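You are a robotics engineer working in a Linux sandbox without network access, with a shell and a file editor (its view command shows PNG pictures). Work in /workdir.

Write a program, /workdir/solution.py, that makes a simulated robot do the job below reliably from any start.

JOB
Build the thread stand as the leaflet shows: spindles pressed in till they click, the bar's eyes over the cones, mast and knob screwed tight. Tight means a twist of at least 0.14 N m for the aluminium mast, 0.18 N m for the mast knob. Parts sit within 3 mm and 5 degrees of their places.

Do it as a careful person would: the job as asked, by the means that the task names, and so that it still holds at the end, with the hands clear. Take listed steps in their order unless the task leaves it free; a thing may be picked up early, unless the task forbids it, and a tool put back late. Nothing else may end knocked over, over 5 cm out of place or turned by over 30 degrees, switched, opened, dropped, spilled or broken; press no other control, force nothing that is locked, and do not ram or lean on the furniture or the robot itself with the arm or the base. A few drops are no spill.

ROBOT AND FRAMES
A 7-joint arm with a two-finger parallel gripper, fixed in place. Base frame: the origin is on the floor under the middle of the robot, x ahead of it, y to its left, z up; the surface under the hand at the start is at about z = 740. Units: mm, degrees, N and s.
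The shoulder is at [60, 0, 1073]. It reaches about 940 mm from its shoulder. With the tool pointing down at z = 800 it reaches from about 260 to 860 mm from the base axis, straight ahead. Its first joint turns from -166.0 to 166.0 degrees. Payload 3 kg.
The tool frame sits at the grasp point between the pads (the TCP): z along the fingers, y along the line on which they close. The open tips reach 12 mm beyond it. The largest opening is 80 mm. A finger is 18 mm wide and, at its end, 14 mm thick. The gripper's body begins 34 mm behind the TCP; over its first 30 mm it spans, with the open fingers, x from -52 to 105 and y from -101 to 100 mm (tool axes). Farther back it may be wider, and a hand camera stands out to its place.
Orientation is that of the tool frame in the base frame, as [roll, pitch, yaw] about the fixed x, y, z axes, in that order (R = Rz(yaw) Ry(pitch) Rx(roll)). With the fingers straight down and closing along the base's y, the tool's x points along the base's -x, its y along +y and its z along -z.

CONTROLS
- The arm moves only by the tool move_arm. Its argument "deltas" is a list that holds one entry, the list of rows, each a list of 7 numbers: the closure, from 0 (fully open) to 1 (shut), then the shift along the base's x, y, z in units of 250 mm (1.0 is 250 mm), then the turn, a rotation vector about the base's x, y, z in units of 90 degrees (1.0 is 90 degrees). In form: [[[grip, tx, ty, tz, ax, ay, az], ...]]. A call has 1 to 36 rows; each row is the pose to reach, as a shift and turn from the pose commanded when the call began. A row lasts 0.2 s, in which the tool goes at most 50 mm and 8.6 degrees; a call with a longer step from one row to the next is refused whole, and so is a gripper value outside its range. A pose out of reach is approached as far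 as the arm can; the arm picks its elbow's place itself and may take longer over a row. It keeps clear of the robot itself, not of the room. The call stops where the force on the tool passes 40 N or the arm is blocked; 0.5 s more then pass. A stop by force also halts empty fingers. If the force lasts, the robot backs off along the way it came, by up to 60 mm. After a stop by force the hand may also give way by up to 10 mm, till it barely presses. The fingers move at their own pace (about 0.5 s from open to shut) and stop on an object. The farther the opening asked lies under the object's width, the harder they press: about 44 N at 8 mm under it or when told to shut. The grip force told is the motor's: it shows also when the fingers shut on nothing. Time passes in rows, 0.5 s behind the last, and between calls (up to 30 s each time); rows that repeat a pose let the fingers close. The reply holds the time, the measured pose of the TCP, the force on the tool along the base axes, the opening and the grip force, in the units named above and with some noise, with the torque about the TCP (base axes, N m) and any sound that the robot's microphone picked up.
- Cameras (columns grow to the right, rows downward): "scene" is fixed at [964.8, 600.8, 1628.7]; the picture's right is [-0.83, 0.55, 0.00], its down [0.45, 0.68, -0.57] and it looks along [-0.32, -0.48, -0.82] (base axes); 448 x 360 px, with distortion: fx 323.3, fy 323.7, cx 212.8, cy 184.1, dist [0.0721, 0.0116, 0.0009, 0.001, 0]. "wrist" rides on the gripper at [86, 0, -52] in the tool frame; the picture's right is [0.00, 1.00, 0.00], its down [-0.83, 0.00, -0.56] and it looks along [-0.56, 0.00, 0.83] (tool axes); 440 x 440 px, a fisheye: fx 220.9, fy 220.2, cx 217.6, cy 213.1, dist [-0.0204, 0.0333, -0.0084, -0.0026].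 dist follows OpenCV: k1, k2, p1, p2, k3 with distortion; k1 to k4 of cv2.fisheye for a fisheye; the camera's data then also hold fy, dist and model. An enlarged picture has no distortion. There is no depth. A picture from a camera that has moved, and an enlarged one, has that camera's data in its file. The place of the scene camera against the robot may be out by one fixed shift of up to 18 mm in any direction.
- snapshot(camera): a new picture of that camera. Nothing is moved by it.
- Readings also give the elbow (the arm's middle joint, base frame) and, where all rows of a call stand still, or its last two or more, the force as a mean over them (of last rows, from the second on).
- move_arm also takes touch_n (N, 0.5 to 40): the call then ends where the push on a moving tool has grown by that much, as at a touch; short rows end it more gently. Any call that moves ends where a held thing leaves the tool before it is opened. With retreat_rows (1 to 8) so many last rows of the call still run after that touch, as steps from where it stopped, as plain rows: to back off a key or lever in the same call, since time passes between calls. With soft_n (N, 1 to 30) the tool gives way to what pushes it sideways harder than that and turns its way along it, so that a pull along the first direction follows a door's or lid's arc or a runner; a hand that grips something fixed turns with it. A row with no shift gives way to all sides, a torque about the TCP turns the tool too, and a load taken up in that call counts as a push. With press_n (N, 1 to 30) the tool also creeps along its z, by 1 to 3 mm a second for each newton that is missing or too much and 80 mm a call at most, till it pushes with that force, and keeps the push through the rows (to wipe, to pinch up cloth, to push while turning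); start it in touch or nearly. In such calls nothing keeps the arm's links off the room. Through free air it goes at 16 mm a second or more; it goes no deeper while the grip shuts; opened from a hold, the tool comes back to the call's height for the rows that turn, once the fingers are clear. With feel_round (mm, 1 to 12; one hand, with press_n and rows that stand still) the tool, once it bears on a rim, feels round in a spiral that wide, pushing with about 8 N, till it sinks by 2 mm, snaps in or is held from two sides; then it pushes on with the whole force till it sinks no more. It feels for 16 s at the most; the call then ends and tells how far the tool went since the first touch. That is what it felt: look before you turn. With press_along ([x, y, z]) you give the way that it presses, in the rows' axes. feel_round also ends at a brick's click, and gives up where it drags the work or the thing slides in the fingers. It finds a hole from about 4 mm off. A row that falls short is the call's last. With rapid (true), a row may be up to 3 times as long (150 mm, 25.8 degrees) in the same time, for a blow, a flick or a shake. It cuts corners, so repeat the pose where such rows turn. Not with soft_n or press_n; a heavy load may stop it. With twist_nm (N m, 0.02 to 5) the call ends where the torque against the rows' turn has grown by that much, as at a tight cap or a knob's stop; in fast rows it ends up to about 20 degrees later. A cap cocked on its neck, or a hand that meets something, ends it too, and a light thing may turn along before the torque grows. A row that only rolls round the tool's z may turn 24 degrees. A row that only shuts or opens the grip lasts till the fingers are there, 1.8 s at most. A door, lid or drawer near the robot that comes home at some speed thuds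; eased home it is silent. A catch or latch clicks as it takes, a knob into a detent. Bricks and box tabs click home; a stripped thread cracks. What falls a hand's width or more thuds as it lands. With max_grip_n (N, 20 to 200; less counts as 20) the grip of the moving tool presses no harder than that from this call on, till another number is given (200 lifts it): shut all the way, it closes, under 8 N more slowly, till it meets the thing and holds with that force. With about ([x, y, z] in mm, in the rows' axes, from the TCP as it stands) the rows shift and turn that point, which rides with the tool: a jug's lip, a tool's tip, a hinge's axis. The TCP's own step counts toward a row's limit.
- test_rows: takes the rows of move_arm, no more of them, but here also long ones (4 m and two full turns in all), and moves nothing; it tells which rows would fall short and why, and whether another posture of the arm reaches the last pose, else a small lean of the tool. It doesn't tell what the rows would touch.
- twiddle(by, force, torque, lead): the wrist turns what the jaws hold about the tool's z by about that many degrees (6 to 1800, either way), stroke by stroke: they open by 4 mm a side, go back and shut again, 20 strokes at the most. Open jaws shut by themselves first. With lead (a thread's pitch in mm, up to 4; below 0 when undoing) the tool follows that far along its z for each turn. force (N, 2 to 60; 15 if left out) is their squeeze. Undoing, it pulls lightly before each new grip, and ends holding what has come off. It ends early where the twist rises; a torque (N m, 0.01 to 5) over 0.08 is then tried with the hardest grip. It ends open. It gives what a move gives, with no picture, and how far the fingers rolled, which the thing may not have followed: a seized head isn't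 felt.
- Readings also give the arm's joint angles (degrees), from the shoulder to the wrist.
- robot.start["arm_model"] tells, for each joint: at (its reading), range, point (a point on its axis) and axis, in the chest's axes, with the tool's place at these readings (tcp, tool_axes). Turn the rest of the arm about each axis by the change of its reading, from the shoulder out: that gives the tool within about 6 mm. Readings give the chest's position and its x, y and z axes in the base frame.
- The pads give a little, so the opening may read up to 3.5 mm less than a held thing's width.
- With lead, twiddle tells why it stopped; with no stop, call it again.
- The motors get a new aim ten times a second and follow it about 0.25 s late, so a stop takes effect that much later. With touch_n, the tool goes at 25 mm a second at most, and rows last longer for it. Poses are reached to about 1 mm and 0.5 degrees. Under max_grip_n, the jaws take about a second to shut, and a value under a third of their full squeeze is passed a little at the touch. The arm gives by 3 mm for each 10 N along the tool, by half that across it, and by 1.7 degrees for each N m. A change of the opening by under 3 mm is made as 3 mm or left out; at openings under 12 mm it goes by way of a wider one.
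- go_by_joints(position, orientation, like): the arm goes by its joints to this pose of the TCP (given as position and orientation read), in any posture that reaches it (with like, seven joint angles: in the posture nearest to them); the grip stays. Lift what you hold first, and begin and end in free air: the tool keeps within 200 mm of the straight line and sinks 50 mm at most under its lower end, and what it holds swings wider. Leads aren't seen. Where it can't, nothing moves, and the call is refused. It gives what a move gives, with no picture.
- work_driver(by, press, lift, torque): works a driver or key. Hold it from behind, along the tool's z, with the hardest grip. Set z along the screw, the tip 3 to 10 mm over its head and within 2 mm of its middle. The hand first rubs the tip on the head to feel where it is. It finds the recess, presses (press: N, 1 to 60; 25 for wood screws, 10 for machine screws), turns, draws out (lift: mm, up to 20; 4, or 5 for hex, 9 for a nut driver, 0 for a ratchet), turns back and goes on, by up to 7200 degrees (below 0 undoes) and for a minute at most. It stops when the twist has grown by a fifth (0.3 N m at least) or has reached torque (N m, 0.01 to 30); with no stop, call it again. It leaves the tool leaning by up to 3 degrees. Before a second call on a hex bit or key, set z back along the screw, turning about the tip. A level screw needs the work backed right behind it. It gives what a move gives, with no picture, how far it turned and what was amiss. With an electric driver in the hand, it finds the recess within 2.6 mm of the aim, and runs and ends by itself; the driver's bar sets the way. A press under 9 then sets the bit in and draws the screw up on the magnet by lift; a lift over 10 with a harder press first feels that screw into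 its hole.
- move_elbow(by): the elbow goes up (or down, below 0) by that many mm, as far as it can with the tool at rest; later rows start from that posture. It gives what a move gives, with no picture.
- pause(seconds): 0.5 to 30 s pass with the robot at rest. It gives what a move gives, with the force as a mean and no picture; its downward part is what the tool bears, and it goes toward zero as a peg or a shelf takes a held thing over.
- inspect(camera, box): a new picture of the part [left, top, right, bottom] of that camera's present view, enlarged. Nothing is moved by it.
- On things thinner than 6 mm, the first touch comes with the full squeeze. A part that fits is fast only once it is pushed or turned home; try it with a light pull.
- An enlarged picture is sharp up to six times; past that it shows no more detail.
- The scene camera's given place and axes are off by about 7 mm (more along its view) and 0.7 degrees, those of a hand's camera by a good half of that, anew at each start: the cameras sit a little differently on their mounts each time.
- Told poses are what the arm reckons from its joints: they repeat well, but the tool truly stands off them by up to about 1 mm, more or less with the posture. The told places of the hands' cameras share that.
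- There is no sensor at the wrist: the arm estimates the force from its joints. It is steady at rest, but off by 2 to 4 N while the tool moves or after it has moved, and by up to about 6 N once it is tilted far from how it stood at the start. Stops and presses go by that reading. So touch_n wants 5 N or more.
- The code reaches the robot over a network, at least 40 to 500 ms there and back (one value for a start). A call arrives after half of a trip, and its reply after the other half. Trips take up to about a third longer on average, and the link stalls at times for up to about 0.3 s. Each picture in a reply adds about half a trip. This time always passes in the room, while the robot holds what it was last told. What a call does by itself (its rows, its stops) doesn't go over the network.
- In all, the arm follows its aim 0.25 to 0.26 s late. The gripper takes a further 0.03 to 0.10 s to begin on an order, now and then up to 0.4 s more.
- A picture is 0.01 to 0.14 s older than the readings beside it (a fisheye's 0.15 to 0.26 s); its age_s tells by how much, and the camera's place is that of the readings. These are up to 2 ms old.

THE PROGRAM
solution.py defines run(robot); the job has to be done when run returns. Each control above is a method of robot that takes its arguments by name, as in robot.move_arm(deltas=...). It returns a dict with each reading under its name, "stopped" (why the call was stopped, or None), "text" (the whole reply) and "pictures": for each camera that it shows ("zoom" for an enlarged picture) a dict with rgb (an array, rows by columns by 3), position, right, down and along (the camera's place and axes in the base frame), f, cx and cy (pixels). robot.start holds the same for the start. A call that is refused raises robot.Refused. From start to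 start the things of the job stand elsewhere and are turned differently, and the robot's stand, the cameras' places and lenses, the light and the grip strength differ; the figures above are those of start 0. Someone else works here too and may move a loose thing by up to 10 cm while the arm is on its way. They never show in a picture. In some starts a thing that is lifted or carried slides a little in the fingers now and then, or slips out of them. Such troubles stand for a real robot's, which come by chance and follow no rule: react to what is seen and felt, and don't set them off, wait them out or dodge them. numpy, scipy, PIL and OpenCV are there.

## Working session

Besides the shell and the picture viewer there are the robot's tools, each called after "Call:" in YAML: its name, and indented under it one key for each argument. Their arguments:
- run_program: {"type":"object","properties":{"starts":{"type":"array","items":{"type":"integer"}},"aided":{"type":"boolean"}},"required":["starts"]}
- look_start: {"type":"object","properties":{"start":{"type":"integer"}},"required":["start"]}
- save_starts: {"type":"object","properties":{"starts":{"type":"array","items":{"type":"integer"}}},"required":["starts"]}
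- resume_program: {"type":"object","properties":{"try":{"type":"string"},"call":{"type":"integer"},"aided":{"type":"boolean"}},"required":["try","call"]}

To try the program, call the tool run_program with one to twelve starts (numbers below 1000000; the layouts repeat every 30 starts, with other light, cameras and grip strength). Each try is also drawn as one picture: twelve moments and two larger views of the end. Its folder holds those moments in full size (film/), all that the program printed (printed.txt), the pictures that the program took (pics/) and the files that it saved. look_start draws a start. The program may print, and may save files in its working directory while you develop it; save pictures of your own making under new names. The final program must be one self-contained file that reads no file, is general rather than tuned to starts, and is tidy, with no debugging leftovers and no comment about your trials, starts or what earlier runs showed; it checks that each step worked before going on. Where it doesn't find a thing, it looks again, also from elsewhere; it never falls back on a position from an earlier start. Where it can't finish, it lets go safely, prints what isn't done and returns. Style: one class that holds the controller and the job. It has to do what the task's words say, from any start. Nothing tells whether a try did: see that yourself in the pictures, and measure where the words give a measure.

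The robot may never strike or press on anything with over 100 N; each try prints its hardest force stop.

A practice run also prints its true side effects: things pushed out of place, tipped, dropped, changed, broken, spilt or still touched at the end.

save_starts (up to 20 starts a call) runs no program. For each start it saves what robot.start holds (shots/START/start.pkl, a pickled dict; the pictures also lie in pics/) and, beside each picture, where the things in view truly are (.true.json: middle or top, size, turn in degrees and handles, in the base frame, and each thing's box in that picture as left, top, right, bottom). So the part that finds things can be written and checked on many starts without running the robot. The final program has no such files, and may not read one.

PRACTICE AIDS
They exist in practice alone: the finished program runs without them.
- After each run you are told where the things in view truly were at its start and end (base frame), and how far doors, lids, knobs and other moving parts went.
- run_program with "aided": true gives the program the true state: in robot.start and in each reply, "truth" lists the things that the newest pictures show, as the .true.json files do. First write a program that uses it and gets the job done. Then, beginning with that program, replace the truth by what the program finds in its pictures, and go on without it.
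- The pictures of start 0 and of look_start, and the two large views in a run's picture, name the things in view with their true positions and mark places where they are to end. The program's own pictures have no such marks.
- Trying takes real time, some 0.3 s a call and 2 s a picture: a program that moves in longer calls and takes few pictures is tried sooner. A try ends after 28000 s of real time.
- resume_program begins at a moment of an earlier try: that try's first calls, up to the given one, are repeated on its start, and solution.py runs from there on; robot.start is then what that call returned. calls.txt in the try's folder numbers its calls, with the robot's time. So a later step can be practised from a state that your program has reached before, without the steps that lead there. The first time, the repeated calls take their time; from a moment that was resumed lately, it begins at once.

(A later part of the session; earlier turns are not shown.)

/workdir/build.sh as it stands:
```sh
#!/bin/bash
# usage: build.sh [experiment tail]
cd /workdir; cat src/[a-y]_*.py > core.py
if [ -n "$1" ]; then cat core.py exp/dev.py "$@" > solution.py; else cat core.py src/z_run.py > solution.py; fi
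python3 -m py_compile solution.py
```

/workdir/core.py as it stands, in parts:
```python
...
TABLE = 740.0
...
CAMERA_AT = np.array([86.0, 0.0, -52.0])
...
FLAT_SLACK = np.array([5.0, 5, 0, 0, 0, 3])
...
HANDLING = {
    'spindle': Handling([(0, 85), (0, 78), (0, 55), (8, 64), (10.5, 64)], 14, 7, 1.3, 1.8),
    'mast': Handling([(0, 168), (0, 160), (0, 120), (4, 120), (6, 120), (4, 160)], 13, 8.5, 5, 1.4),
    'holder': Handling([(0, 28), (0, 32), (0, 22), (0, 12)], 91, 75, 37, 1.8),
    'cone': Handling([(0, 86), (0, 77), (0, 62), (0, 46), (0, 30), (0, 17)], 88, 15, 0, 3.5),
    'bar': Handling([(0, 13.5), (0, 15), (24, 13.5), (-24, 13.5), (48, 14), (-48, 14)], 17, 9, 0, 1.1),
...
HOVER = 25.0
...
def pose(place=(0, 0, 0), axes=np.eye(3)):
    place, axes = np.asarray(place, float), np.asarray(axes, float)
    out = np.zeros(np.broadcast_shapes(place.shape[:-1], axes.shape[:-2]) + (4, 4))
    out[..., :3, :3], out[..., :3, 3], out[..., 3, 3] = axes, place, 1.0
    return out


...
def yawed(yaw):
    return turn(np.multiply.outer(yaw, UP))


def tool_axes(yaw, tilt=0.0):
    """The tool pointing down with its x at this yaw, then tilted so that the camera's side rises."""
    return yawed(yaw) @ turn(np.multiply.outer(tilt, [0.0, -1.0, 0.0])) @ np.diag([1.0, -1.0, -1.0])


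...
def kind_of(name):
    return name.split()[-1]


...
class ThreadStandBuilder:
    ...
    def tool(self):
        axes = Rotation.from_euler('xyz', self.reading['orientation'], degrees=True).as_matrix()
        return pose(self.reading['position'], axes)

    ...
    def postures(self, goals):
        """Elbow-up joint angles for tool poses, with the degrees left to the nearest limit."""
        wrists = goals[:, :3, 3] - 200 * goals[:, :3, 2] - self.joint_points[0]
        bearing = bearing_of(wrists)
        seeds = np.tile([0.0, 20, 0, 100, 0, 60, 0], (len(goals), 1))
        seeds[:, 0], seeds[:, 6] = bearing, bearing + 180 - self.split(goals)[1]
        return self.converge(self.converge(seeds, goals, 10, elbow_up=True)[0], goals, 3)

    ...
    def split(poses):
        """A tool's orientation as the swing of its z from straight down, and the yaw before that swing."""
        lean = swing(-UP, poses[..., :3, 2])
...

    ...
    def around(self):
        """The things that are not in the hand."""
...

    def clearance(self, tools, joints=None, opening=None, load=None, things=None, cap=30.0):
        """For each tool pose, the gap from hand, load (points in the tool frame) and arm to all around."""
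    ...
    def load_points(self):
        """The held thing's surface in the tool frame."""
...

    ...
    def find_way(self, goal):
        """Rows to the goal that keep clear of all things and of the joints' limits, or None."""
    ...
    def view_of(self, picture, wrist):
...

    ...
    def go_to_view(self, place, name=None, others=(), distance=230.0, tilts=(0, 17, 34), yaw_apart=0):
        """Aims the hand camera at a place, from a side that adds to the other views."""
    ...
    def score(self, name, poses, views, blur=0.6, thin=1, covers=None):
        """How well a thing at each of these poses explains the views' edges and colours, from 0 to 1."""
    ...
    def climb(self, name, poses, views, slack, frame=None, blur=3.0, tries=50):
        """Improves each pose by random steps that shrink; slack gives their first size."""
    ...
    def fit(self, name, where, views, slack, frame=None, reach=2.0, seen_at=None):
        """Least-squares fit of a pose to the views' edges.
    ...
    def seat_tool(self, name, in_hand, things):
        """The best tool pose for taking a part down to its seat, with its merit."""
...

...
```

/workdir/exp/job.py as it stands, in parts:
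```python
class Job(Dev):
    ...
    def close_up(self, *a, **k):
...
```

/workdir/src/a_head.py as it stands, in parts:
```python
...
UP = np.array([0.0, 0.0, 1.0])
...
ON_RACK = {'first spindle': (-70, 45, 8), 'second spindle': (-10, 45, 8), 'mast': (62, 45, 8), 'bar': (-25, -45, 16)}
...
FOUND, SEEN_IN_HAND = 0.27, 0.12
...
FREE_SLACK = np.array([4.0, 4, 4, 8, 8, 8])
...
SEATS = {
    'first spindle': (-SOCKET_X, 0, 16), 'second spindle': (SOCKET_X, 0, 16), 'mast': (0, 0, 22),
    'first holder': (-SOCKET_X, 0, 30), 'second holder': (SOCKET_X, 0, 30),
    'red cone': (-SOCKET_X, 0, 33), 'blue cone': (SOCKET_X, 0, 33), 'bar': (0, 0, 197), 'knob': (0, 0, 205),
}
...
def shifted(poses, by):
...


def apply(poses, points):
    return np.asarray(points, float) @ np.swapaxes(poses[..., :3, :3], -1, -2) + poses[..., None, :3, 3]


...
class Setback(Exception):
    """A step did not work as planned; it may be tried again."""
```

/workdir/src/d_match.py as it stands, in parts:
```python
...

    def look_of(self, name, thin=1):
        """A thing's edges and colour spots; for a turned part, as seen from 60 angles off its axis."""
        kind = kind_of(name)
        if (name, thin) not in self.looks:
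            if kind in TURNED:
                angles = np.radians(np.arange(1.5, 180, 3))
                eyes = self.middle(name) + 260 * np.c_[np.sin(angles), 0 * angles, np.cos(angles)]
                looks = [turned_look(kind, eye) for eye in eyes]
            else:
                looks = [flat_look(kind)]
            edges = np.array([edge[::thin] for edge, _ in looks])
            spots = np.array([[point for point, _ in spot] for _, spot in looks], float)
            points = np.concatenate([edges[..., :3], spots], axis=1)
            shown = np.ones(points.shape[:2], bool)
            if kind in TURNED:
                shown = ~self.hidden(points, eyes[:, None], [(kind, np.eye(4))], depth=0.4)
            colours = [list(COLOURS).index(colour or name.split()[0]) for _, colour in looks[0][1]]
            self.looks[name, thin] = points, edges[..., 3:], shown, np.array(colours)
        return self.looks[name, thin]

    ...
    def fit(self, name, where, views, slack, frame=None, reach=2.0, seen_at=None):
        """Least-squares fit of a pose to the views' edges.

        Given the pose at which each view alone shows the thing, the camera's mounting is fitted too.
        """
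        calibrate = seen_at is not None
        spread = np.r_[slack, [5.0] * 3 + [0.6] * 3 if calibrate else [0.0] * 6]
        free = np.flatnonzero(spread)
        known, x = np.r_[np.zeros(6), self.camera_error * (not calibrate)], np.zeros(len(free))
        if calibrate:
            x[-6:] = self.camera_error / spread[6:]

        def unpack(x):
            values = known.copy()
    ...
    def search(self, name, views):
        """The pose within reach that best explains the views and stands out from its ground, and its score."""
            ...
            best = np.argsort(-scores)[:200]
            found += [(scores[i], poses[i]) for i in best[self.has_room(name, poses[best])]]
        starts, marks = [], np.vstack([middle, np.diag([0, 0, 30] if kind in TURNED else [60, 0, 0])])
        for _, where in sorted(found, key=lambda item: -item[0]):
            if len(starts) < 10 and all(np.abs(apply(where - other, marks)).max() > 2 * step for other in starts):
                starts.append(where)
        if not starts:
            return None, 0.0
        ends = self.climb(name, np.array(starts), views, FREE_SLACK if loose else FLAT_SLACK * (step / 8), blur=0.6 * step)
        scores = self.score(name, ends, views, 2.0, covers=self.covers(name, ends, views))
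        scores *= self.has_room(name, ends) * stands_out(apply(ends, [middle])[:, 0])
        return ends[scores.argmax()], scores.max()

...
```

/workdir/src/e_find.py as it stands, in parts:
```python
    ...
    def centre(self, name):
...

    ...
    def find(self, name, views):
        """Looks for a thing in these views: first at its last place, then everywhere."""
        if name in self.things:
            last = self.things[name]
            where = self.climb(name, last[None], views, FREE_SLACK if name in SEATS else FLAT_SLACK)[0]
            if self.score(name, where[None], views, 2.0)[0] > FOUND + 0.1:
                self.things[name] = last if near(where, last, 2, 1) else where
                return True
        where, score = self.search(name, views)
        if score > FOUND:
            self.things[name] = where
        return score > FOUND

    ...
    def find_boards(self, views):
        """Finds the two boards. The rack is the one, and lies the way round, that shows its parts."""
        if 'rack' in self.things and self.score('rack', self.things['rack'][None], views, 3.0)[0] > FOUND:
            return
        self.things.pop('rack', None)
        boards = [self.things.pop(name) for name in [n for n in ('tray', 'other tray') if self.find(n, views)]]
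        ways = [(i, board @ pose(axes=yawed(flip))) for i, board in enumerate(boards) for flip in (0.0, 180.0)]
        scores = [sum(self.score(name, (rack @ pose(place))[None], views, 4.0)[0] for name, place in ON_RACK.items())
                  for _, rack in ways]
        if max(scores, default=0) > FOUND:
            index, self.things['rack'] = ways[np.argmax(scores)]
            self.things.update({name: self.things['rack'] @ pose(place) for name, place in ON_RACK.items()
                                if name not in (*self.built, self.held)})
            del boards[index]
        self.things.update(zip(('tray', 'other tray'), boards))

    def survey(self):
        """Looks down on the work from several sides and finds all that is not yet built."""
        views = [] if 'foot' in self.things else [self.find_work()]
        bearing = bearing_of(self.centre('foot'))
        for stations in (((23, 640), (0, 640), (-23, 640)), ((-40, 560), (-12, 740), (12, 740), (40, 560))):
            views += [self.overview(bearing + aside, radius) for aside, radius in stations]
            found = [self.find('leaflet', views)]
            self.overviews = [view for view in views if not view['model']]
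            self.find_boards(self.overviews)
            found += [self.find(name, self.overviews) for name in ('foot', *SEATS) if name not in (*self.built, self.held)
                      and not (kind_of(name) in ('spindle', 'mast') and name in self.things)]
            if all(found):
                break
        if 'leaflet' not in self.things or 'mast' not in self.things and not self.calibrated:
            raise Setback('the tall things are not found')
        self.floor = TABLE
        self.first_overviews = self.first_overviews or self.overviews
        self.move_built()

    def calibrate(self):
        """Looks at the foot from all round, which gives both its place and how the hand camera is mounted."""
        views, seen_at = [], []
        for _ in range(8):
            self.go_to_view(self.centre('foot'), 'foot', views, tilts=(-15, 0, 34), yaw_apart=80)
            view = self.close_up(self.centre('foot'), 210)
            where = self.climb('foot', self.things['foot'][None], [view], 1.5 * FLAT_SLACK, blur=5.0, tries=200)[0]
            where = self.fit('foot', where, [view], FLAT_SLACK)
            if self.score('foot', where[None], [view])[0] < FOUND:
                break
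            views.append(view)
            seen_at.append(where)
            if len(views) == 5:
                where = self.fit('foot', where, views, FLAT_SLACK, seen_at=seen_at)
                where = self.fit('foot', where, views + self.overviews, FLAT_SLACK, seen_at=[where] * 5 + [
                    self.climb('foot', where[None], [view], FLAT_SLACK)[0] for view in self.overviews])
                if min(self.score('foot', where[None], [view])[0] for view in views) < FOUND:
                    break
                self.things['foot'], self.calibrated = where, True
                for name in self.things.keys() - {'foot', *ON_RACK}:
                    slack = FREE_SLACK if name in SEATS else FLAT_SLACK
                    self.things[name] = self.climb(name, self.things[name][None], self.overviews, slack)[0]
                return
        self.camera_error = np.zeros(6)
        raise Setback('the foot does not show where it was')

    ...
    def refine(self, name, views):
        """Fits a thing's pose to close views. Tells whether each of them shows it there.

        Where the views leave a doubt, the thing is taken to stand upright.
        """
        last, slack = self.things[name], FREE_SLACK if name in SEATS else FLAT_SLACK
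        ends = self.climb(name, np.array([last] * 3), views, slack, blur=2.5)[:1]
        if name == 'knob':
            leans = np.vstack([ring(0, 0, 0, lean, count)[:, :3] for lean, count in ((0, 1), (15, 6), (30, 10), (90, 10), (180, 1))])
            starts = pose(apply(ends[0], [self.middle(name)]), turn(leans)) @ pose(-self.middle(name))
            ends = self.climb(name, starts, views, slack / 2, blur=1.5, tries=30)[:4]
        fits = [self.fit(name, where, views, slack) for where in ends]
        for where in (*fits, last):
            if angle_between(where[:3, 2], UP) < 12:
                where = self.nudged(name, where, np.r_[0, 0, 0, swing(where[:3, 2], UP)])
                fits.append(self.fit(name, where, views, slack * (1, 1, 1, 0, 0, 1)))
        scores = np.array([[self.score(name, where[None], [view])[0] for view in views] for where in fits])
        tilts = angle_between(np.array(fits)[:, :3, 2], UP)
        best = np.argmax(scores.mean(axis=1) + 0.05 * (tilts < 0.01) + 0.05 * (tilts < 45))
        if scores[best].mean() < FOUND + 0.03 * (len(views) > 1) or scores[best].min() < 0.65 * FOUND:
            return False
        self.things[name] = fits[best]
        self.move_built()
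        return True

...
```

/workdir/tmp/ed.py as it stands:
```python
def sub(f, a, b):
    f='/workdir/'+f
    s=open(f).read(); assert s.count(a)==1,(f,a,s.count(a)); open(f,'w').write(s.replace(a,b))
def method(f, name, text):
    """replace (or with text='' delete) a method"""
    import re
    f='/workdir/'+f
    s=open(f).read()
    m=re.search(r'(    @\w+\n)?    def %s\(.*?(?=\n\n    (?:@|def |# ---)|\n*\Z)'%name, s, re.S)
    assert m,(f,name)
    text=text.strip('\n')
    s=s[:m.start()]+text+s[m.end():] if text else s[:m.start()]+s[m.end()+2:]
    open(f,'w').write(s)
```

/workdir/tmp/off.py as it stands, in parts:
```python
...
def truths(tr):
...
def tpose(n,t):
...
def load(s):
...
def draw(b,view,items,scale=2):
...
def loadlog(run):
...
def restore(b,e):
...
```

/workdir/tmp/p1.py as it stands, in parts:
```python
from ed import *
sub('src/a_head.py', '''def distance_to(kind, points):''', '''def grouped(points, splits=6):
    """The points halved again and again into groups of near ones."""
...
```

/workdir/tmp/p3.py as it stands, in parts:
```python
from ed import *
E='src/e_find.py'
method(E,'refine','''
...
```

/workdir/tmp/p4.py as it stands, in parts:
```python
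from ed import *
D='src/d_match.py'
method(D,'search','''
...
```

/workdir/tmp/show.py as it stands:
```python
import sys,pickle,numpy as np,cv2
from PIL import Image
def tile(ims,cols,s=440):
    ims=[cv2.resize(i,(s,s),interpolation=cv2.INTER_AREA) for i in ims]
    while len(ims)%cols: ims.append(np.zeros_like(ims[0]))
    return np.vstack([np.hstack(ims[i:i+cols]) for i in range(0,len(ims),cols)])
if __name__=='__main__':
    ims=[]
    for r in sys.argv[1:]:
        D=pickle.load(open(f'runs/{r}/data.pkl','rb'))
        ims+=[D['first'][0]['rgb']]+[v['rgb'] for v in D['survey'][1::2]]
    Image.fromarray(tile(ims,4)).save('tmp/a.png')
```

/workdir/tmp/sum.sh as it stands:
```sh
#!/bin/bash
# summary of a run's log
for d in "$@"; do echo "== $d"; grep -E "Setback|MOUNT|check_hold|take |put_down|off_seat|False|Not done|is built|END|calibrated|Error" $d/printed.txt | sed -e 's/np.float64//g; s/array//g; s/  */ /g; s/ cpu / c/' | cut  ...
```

View /workdir/tmp/a.png

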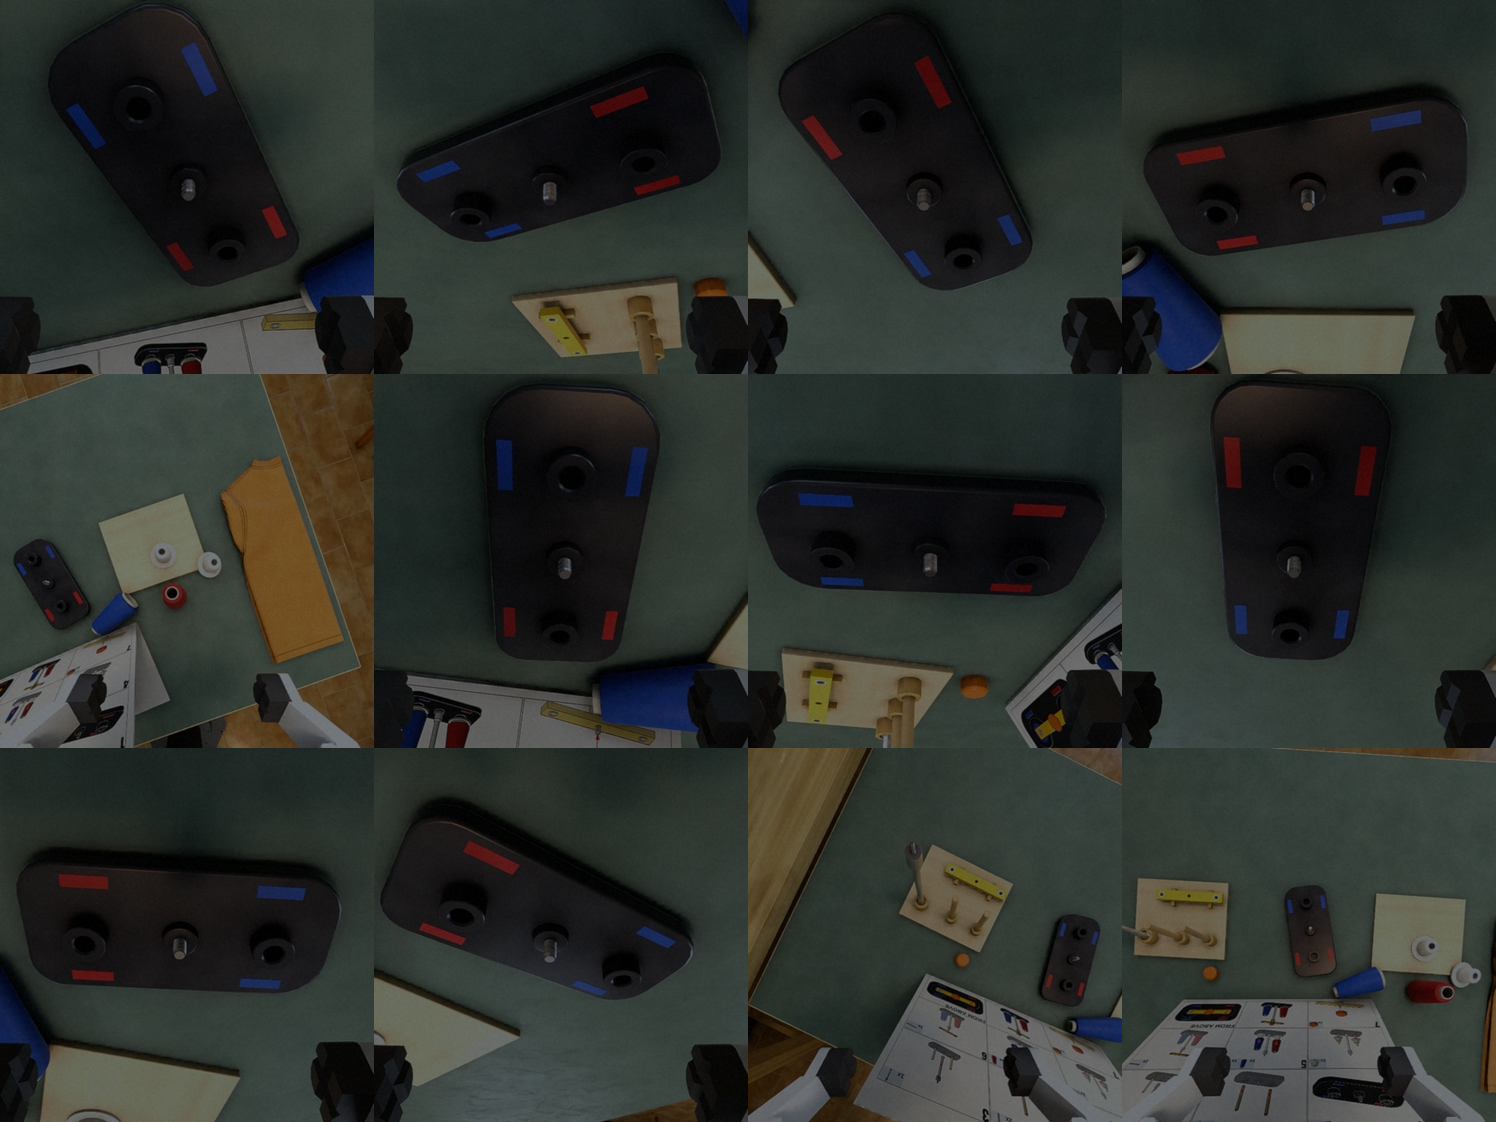

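```bash
cd /workdir/tmp && cat > c2.py <<'EOF'
from off import *
import json
run='016_start6'
b,S=loadlog(run); restore(b,S[0]); b.camera_error=np.zeros(6); b.floor=TABLE
lens=b.lenses['wrist']
rel=np.linalg.inv(lens['tool'])@pose(lens['eye'],lens['axes'].T)
def view(i):
    j=json.load(open(f'../runs/{run}/pics/{i:03d}_zoom.json')); j['rgb']=np.array(Image.open(f'../runs/{run}/pics/{i:03d}_zoom.png').convert('RGB'))
    v=b.view_of(j,True)
    v['tool']=None if False else v['tool']
    return v
import re
lines={int(m.group(1)):l for l in open(f'../runs/{run}/printed.txt') if (m:=re.match(r'  #(\d+) ',l))}
for i in (17,19,23,26,42,44,48,50,53,55,58,60,63):
    v=view(i); v['tool']=pose(v['eye'],v['axes'].T)@np.linalg.inv(rel); v['opening']=80
    out=[]
    for slack in (FLAT_SLACK,FLAT_SLACK+(0,0,5,0,0,0)):
        where = b.climb('foot', b.things['foot'][None], [v], 1.5 * slack, blur=5.0, tries=200)[0]
        where = b.fit('foot', where, [v], slack)
        out.append((round(b.score('foot', where[None], [v])[0],2),where[:3,3]))
    print(i,out)
EOF
python3 c2.py; sed -n 40,64p ../runs/016_start6/calls.txt | tr '\n' ';'
```

```text
17 [(np.float64(0.35), array([508.94, 566.09, 740.  ])), (np.float64(0.67), array([504.94, 566.28, 732.87]))]
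19 [(np.float64(0.28), array([511.55, 563.32, 740.  ])), (np.float64(0.55), array([510.29, 570.69, 733.33]))]
23 [(np.float64(0.27), array([512.46, 562.07, 740.  ])), (np.float64(0.63), array([514.43, 562.76, 733.74]))]
26 [(np.float64(0.25), array([505.62, 561.03, 740.  ])), (np.float64(0.64), array([509.35, 560.08, 733.71]))]
42 [(np.float64(0.31), array([508.17, 571.34, 740.  ])), (np.float64(0.66), array([504.54, 565.08, 732.61]))]
44 [(np.float64(0.53), array([500.47, 568.63, 740.  ])), (np.float64(0.57), array([506.61, 567.74, 730.92]))]
48 [(np.float64(0.54), array([505.78, 567.75, 740.  ])), (np.float64(0.55), array([506.7 , 568.94, 735.73]))]
50 [(np.float64(0.52), array([509.86, 565.53, 740.  ])), (np.float64(0.52), array([508.99, 569.12, 734.88]))]
53 [(np.float64(0.29), array([504.4 , 566.88, 740.  ])), (np.float64(0.65), array([504.52, 563.72, 732.32]))]
55 [(np.float64(0.31), array([510.2 , 565.11, 740.  ])), (np.float64(0.61), array([507.07, 570.28, 733.74]))]
58 [(np.float64(0.28), array([511.74, 563.93, 740.  ])), (np.float64(0.63), array([514.36, 565.39, 733.11]))]
60 [(np.float64(0.28), array([508.04, 564.91, 740.  ])), (np.float64(0.65), array([510.54, 559.67, 732.77]))]
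63 [(np.float64(0.28), array([509.74, 562.05, 740.  ])), (np.float64(0.61), array([514.34, 560.69, 734.11]))]
40 95.1 s move_arm;41 95.1 s inspect;42 99.9 s move_arm;43 100.0 s inspect;44 104.8 s move_arm;45 104.8 s inspect;46 109.4 s move_arm;47 109.5 s inspect;48 112.9 s move_arm;49 112.9 s inspect;50 119.7 s move_arm;51 119.8 s inspect;52 123.5 s move_arm;53 126.6 s move_arm;54 126.7 s inspect;55 144.0 s move_arm;56 147.5 s move_arm;57 150.7 s move_arm;58 151.5 s move_elbow;59 151.6 s inspect;60 153.8 s move_arm;61 156.2 s move_arm;62 157.9 s move_arm;63 160.6 s move_arm;64 165.2 s move_arm;
```

```bash
cd /workdir && cat > tmp/e.py <<'EOF'
from ed import *
method('src/e_find.py','calibrate','''
    def calibrate(self):
        """Looks at the foot from all round, which gives both its place and how the hand camera is mounted."""
        def seen_in(view):
            where = self.climb('foot', self.things['foot'][None], [view], 1.5 * self.slack('foot'), blur=5.0, tries=200)
            return self.fit('foot', where[0], [view], self.slack('foot'))
        views, seen_at = [], []
        for _ in range(5):
            self.go_to_view(self.centre('foot'), 'foot', views, tilts=(-15, 0, 34), yaw_apart=80)
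            views.append(self.close_up(self.centre('foot'), 210))
            seen_at.append(seen_in(views[-1]))
            if self.score('foot', seen_at[-1][None], views[-1:])[0] < FOUND:
                raise Setback('the foot does not show where it was')
        where = self.fit('foot', on_table(seen_at[-1]), views, FLAT_SLACK, seen_at=seen_at)
        seen_at = [where] * len(views) + [self.climb('foot', where[None], [view], FLAT_SLACK)[0] for view in self.overviews]
        where = self.fit('foot', where, views + self.overviews, FLAT_SLACK, seen_at=seen_at)
        if min(self.score('foot', where[None], [view])[0] for view in views) < FOUND:
            self.camera_error = np.zeros(6)
            raise Setback('the views of the foot do not agree')
        self.things['foot'], self.calibrated = where, True
        for name in self.things.keys() - {'foot', *ON_RACK}:
            where = self.things[name] if name in SEATS else on_table(self.things[name])
            self.things[name] = self.climb(name, where[None], self.overviews, self.slack(name))[0]
        self.fill_rack()
''')
sub('src/e_find.py',"""            self.things.update({name: self.things['rack'] @ pose(place) for name, place in ON_RACK.items()
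                                if name not in (*self.built, self.held)})
            del boards[index]
        self.things.update(zip(('tray', 'other tray'), boards))
""","""            self.fill_rack()
            del boards[index]
        self.things.update(zip(('tray', 'other tray'), boards))

    def fill_rack(self):
        self.things.update({name: self.things['rack'] @ pose(place) for name, place in ON_RACK.items()
                            if name not in (*self.built, self.held)})
""")
sub('src/e_find.py',"views, FREE_SLACK if name in SEATS else FLAT_SLACK)[0]\n            if self.score","views, self.slack(name))[0]\n            if self.score")
sub('src/e_find.py',"self.things[name], FREE_SLACK if name in SEATS else FLAT_SLACK\n","self.things[name], self.slack(name)\n")
sub('src/d_match.py',"FREE_SLACK if loose else FLAT_SLACK * (step / 8), blur","self.slack(name) * (1 if loose else step / 8), blur")
sub('src/d_match.py','''    def look_of(self''','''    def slack(self, name):
        """How freely a thing's pose is fitted. Till the camera is calibrated, any thing's height is in doubt."""
        return FREE_SLACK if name in SEATS else FLAT_SLACK + np.array([0, 0, 4 * (not self.calibrated), 0, 0, 0])

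    def look_of(self''')
sub('src/a_head.py','''def apply(poses''','''def on_table(where):
    return shifted(where, (TABLE - where[2, 3]) * UP)


def apply(poses''')
EOF
cd tmp && python3 e.py && cd .. && ./build.sh exp/job.py && cd tmp && cat > c3.py <<'EOF'
from off import *
def go(tag,b,views,T):
    b.things={}; b.camera_error=np.zeros(6); b.calibrated=False; out=[]
    for n in ('leaflet','foot','tray','other tray'):
        w,sc=b.search(n,views); b.things[n]=w; out.append(f'{n} {sc:.2f} z{w[2,3]-740:.1f}')
    for n in ('tray','other tray'): del b.things[n]
    b.find_boards(views)
    e=b.centre('mast')-T['mast']['centre'] if 'mast' in b.things else None
    print(tag,out,'mast err',e, 'foot', b.centre('foot')-T['foot']['centre'])
for run in ('016_start6','016_start12','016_start19','015_start1'):
    b,S=loadlog(run); e=S[0]; go(run,b,e['views'],truths(b.robot.start['truth']))
EOF
python3 c3.py
```

```text
016_start6 ['leaflet 0.59 z-4.4', 'foot 0.52 z-8.4', 'tray 0.71 z-8.5', 'other tray 0.51 z-8.2'] mast err [-1.77  4.36 -8.49] foot [-0.83  4.04 -7.92]
016_start12 ['leaflet 0.52 z1.3', 'foot 0.55 z-2.8', 'tray 0.75 z-2.1', 'other tray 0.54 z-0.8'] mast err [ 0.23 -1.82 -2.05] foot [-1.69 -1.72 -2.34]
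016_start19 ['leaflet 0.41 z-5.4', 'foot 0.50 z-4.3', 'tray 0.67 z-4.0', 'other tray 0.61 z-4.6'] mast err [-3.61  1.02 -4.03] foot [-1.32  2.59 -3.84]
015_start1 ['leaflet 0.31 z-6.1', 'foot 0.43 z0.6', 'tray 0.64 z-3.2', 'other tray 0.56 z-3.4'] mast err [-0.96 -1.53 -3.16] foot [-4.03 -4.47  1.15]
```

```bash
cd /workdir && grep -h "search leaflet" runs/01[2-6]*/printed.txt | awk '{print $6}' | tr '\n' ' '; cat > tmp/e.py <<'EOF'
from ed import *
sub('src/e_find.py',"""            self.fill_rack()
            del boards[index]
        self.things.update(zip(('tray', 'other tray'), boards))

    def fill_rack(self):
        self.things.update({name: self.things['rack'] @ pose(place) for name, place in ON_RACK.items()
                            if name not in (*self.built, self.held)})
""","""            self.things.update({name: self.things['rack'] @ pose(place) for name, place in ON_RACK.items()
                                if name not in (*self.built, self.held)})
            del boards[index]
        self.things.update(zip(('tray', 'other tray'), boards))

    def find_parts(self):
        \"\"\"Finds the boards and the loose parts in the overviews. Tells whether none is missing.\"\"\"
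        self.find_boards(self.overviews)
        return all([name in self.things and kind_of(name) in ('spindle', 'mast') or self.find(name, self.overviews)
                    for name in SEATS if name not in (*self.built, self.held)])
""")
sub('src/e_find.py',"""            found = [self.find('leaflet', views)]
            self.overviews = [view for view in views if not view['model']]
            self.find_boards(self.overviews)
            found += [self.find(name, self.overviews) for name in ('foot', *SEATS) if name not in (*self.built, self.held)
                      and not (kind_of(name) in ('spindle', 'mast') and name in self.things)]
            if all(found):
                break
""","""            self.overviews = [view for view in views if not view['model']]
            if all([self.find('leaflet', views), self.find('foot', self.overviews), self.find_parts()]):
                break
""")
sub('src/e_find.py',"""        for name in self.things.keys() - {'foot', *ON_RACK}:
            where = self.things[name] if name in SEATS else on_table(self.things[name])
            self.things[name] = self.climb(name, where[None], self.overviews, self.slack(name))[0]
        self.fill_rack()
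""","""        self.things['leaflet'] = self.climb('leaflet', on_table(self.things['leaflet'])[None], self.overviews, FLAT_SLACK)[0]
        for name in ('rack', 'tray', 'other tray'):
            self.things.pop(name, None)
        self.find_parts()
""")
EOF
cd tmp && python3 e.py && cd .. && ./build.sh exp/job.py; grep -n "def find_boards" -A18 src/e_find.py
```

```text
0.65 0.79 0.34 0.61 0.62 0.57 41:    def find_boards(self, views):
42-        """Finds the two boards. The rack is the one, and lies the way round, that shows its parts."""
43-        if 'rack' in self.things and self.score('rack', self.things['rack'][None], views, 3.0)[0] > FOUND:
44-            return
45-        self.things.pop('rack', None)
46-        boards = [self.things.pop(name) for name in [n for n in ('tray', 'other tray') if self.find(n, views)]]
47-        ways = [(i, board @ pose(axes=yawed(flip))) for i, board in enumerate(boards) for flip in (0.0, 180.0)]
48-        scores = [sum(self.score(name, (rack @ pose(place))[None], views, 4.0)[0] for name, place in ON_RACK.items())
49-                  for _, rack in ways]
50-        if max(scores, default=0) > FOUND:
51-            index, self.things['rack'] = ways[np.argmax(scores)]
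52-            self.things.update({name: self.things['rack'] @ pose(place) for name, place in ON_RACK.items()
53-                                if name not in (*self.built, self.held)})
54-            del boards[index]
55-        self.things.update(zip(('tray', 'other tray'), boards))
56-
57-    def find_parts(self):
58-        """Finds the boards and the loose parts in the overviews. Tells whether none is missing."""
59-        self.find_boards(self.overviews)
```

```bash
cd /workdir/tmp && grep -h "search leaflet" ../runs/01[2-6]*/printed.txt | sed 's/.*search leaflet//' | awk '{print $1}' | tr '\n' ' '; cat > c4.py <<'EOF'
from off import *
b,S=loadlog('015_start1'); e=S[0]; views=e['views']; T=truths(b.robot.start['truth'])
w,sc=b.search('leaflet',views); print(sc,w[:3,3],tpose('leaflet',T['leaflet'])[:3,3],[b.score('leaflet',w[None],[v],2.0) for v in views])
ims=[draw(b,v,[('leaflet',w)],1) for v in views]
Image.fromarray(np.hstack(ims)).save('a.png')
EOF
python3 c4.py
```

```text
0.65 0.79 0.34 0.61 0.62 0.57 0.31104174297189957 [371.7  350.08 733.86] [375.81 353.58 740.5 ] [array([0.45]), array([0.43]), array([0.07])]
```

View /workdir/tmp/a.png

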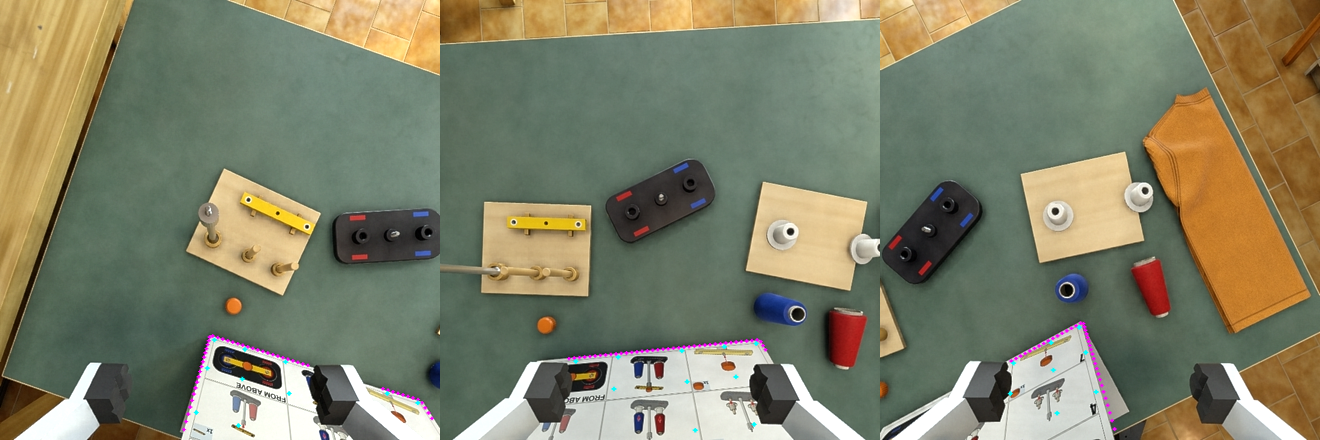

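```bash
cd /workdir/tmp && cat > c5.py <<'EOF'
from off import *
b,S=loadlog('016_start6')
for r in (420,450,480,500,560,640,740):
    axes = tool_axes(45., 34.0)
    g=pose(yawed(45.) @ (r, 0, TABLE + 450) - axes @ CAMERA_AT, axes)
    print(r,b.postures(g[None]), g[:3,3])
EOF
python3 c5.py; cd ..; W=200 tmp/sum.sh runs/016_start6 | tail -32; W=200 tmp/sum.sh runs/016_start12 | tail -16
```

```text
420 (array([[  53.17,  -60.57,   -0.  ,  174.1 ,   -8.41,   33.04, -166.14]]), array([-0.1])) [ 267.13  267.13 1098.8 ]
450 (array([[  52.05,  -51.65,    0.  ,  170.25,   -8.47,   27.88, -166.63]]), array([3.75])) [ 288.34  288.34 1098.8 ]
480 (array([[  51.2 ,  -43.7 ,    0.  ,  166.1 ,   -8.57,   24.  , -167.01]]), array([7.9])) [ 309.56  309.56 1098.8 ]
500 (array([[  50.74,  -38.85,    0.  ,  163.2 ,   -8.61,   22.02, -167.23]]), array([10.8])) [ 323.7  323.7 1098.8]
560 (array([[  49.77,  -25.98,    0.  ,  153.92,   -8.52,   18.35, -167.95]]), array([20.08])) [ 366.13  366.13 1098.8 ]
640 (array([[  49.05,  -11.42,   -0.  ,  140.35,   -7.67,   17.29, -169.31]]), array([33.65])) [ 422.69  422.69 1098.8 ]
740 (array([[  48.59,    4.93,    0.  ,  121.1 ,   -5.86,   20.13, -171.5 ]]), array([37.5])) [ 493.41  493.41 1098.8 ]
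[362s c72] check_hold mast shift [0. 0. 0.] turn [ 0. -0. 0.] score 0.5 at [509.58 564.6 896.19] tilt 0.1 yaw -113.4 err [ 0.58 -0.4 0.19] true yaw 106.0
[371s c73] take mast point [ 0. -0. 168.] tilt 0.0 tool [509.76 564.19 935.69] lean (([ 0., -0., 0.]), (-108.3841688573252))
[498s c74] off_seat mast ((0.9304192148415064), (0.00011459665254114654))
[498s c74] MOUNT first holder
[507s c75] take first holder point [ 0. -0. 28.] tilt 0.0 tool [699.68 262.83 773.96] lean (([13.54, 3.83, -0. ]), (-74.8664498795035))
[530s c76] check_hold first holder shift [0. 0. 0.] turn [0. 0. 0.] score 0.06 at [477.25 516.18 902.03] tilt 0.0 yaw 26.5 err [-0.75 -0.82 0.03] true yaw -91.0
[550s c77] off_seat first holder ((0.9566465700820108), (0.00011459665254114654))
[550s c77] MOUNT second holder
[558s c78] take second holder point [ 0. -0. 28.] tilt 0.0 tool [671.82 369.22 776.33] lean (([ 0., 0., -0.]), (-79.91722920432517))
[577s c79] check_hold second holder shift [0. 0. 0.] turn [0. 0. 0.] score 0.18 at [541.18 613.25 902.1 ] tilt 0.1 yaw -93.4 err [ 0.18 -0.75 0.1 ] true yaw -40.0
[602s c81] off_seat second holder ((0.5812370778119464), (0.00011459665254114654))
[602s c81] MOUNT red cone
[610s c82] take red cone point [ 0. -0. 86.] tilt 0.0 tool [600.62 307.03 825.9 ] lean (([ 0., 0., -0.]), (-164.80261324559174))
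[633s c83] check_hold red cone shift [0. 0. 0.] turn [0. 0. 0.] score 0.54 at [477.59 516.69 938.77] tilt 0.3 yaw 26.8 err [-0.41 -1.31 -0.23] true yaw 152.0
[655s c85] off_seat red cone ((1.331125333361075), (0.00011459665254114654))
[655s c85] MOUNT blue cone
[666s c86] take blue cone point [ 0. -0. 86.] tilt 0.0 tool [474.87 100.94 826.24] lean (([ 0., 0., -0.]), (146.4454965125644))
Setback: no clear way.
[681s c89] MOUNT blue cone
Setback: no clear way.
[684s c91] MOUNT blue cone
Setback: no clear way.
[687s c94] MOUNT blue cone
Setback: no clear way.
[690s c96] MOUNT blue cone
Setback: no clear way.
[694s c99] MOUNT blue cone
Setback: no clear way.
[697s c104] put_down blue cone [475. 100. 740.]
[703s c104] check_hold blue cone shift [ 0.03 -0.22 0.02] turn [-0.01 -0.95 -0. ] score 0.67 at [475.08 99.77 817.49] tilt 0.8 yaw 146.7 err [ 0.08 -0.23 0.49] true yaw 77.0
Not done: blue cone, bar, knob.
[724s c104] END
[487s c47] check_hold blue cone shift [0. 0. 0.] turn [0. 0. 0.] score 0.49 at [443.7 550.37 937.85] tilt 0.1 yaw -117.0 err [-0.3 0.37 -1.15] true yaw 161.0
[509s c48] off_seat blue cone ((1.8272207334788362), (0.00011459665254114654))
[509s c48] MOUNT bar
[517s c49] take bar point [ 0. -0. 13.5] tilt 0.0 tool [313.43 703.72 768.71] lean (([-0., 0., 0.]), (-54.30558787731025))
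[538s c50] check_hold bar shift [0. 0. 0.] turn [0. 0. 0.] score 0.45 at [447.15 492.61 983.13] tilt 0.3 yaw -87.2 err [ 0.15 -0.39 -0.87] true yaw 93.0
[555s c51] off_seat bar ((0.8340035682077712), (0.2309740645944629))
[555s c51] MOUNT knob
[564s c54] take knob point [ 0. -0. 17.5] tilt 48.0 tool [199.82 621.45 762.23] lean (([-11.09, 12.94, 0. ]), (-143.44777484776364))
[592s c57] check_hold knob shift [0. 0. 0.] turn [ 0. -0. 0.] score 0.41 at [447.75 492.21 986.47] tilt 0.1 yaw 57.5 err [-0.25 -0.79 -0.53] true yaw -135.0
[600s c57] take knob point [ 0. -0. 15.] tilt 0.0 tool [447.42 492.51 966.17] lean (([ 0., -0., 0.]), (157.433465720552))
Setback: no clear way.
[605s c59] MOUNT knob
[624s c66] take knob point [ 0. -0. 15.] tilt 0.0 tool [447.42 492.51 965.75] lean (([ 0., -0., 0.]), (137.433465720552))
[810s c68] off_seat knob ((0.5719585270236303), (0.00011459665254114654))
The thread stand is built.
[817s c68] END
```

```bash
cd /workdir/tmp && grep -n "^  #2[0-9][0-9]\|Setback" ../runs/016_start6/printed.txt | sed -n '/Setback: no clear/,$p' | head -3; grep -B6 -m1 "no clear way" ../runs/016_start6/printed.txt | cut -c1-150; grep -B6 -m1 "no clear way" ../runs/016_start12/printed.txt | cut -c1-150; cat > f1.py <<'EOF'
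from off import *
b,S=loadlog('016_start6'); e=[e for e in S if e['what']=='hold'][-1]; restore(b,e); b.calibrated=True
b.aim=b.tool; print(b.tool[:3,3],b.split(b.tool),b.joints)
name='blue cone'; h=HANDLING['cone']
best=b.seat_tool(name,b.in_hand,b.around()); goal=shifted(best[1],(h.entry-h.low+HOVER)*UP)
print(goal[:3,3],b.split(goal),b.postures(goal[None]))
for dz in (0,30,70,120,180,250,320,400):
    p=shifted(b.aim,dz*UP)[None]; j,room=b.postures(p); print(dz,j,room,b.clearance(p,None,load=b.load_points()),b.clearance(p,j,load=b.load_points()))
t=time.time(); print(b.find_way(goal) is not None, time.time()-t)
EOF
python3 f1.py
```

```text
426:Setback: no clear way.
428:  #272 move_elbow {'by': 150} p[474.9, 100.9, 876.0] d[ 0.1  0.1 -0.4] F[-1.4, -0.1, -4.8] T[-0.02, -0.22, 0.03] w40.0 g31.3 out of reach, approached as far as the arm can: row 1
429:Setback: no clear way.
[670s cpu 87] refine blue cone True [0.65, 0.68, 0.6] at [474.77 100.83 792.91] tilt 0.0 yaw -88.6 err [-0.23 -0.17  0.91] true yaw 77.0
  #267 move_arm  p[475.1, 100.7, 866.2] d[ 0.3 -0.1 -0.2] F[-0.4, 0.7, -1.5] T[0.06, 0.03, -0.05] w54.4 g0.0
  #268 move_arm {'touch_n': 10} p[475.1, 100.7, 826.2] d[ 0.3 -0.1 -0.2] F[-0.9, 2.5, -1.8] T[-0.19, 0.09, 0.18] w54.4 g0.1
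  #269 move_arm  p[475.1, 100.7, 826.2] d[ 0.3 -0.1 -0.2] F[-0.78, 2.6, -2.12] T[-0.21, 0.12, 0.17] w40.0 g31.1
  #270 move_arm {'touch_n': 12} p[474.9, 100.9, 876.1] d[ 0.1  0.1 -0.3] F[-1.4, -0.1, -4.8] T[-0.02, -0.23, 0.02] w40.0 g31.3
  #271 move_elbow {'by': 150} p[474.9, 100.9, 876.0] d[ 0.1  0.1 -0.4] F[-1.4, -0.1, -4.8] T[-0.02, -0.23, 0.03] w40.0 g30.8 out of reach, approached 
Setback: no clear way.
  #250 move_arm {'touch_n': 10} p[446.8, 492.9, 968.7] d[-0.7  0.3  3.7] F[-2.4, 0.7, 8.6] T[0.01, 0.08, 0.05] w28.4 g29.9 stops so far: 1, the hardes
  #251 move_arm  p[446.8, 492.8, 968.7] d[-0.7  0.2  3.7] F[-1.19, 0.04, 2.73] T[-0.09, -0.07, -0.08] w43.4 g0.0 stops so far: 1, the hardest at 60 N
  #252 move_arm  p[448.0, 492.5, 1014.7] d[ 0.5 -0.1 -0.3] F[-0.4, -0.6, 0.8] T[0.06, 0.07, -0.18] w43.4 g0.0 stops so far: 1, the hardest at 60 N
[600s cpu 57] take knob point [ 0. -0. 15.] tilt 0.0 tool [447.42 492.51 966.17] lean (array([ 0., -0.,  0.]), np.float64(157.433465720552))
  #253 move_arm  p[448.0, 492.5, 1014.7] d[ 0.4 -0.1 -0.2] F[-0.33, -0.72, 0.82] T[0.06, 0.07, -0.17] w43.4 g0.0 stops so far: 1, the hardest at 60 N
  #254 move_elbow {'by': 150} p[448.0, 492.5, 1014.7] d[ 0.4 -0.1 -0.2] F[-0.3, -0.7, 0.9] T[0.06, 0.07, -0.19] w43.4 g0.2 out of reach, approached as
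Setback: no clear way.
[475.1 100.  850.8] (array([ 0.05,  0.08, -0.  ]), np.float64(146.7)) [ 12.2   5.7   1.3 151.4  -0.1  23.   46.8]
[541.56 613.28 971.8 ] (array([-0.36,  0.87,  0.  ]), np.float64(-158.38771620477718)) (array([[51.72, 53.24,  0.  , 51.23,  0.48, 76.36, 30.02]]), array([15.23]))
0 [[ 13.53   5.71   0.   151.33   0.19  23.04  46.66]] [22.67] [24.69] [9.1]
30 [[ 13.52   0.64  -0.   151.33   0.16  28.11  46.69]] [22.67] [30.] [29.06]
70 [[ 13.51  -5.5    0.   150.58   0.13  35.    46.72]] [23.42] [30.] [30.]
120 [[ 13.51 -12.01  -0.   148.45   0.11  43.64  46.75]] [25.55] [30.] [30.]
180 [[ 13.5  -17.93   0.   144.3    0.09  53.72  46.76]] [29.7] [30.] [30.]
250 [[ 13.5  -22.23   0.   137.44   0.08  64.87  46.78]] [36.56] [30.] [30.]
320 [[ 13.49 -23.97  -0.   128.64   0.07  75.41  46.79]] [45.36] [30.] [30.]
400 [[ 13.49 -23.17  -0.   116.23   0.07  87.01  46.81]] [57.77] [30.] [30.]
False 1.2542228698730469
```

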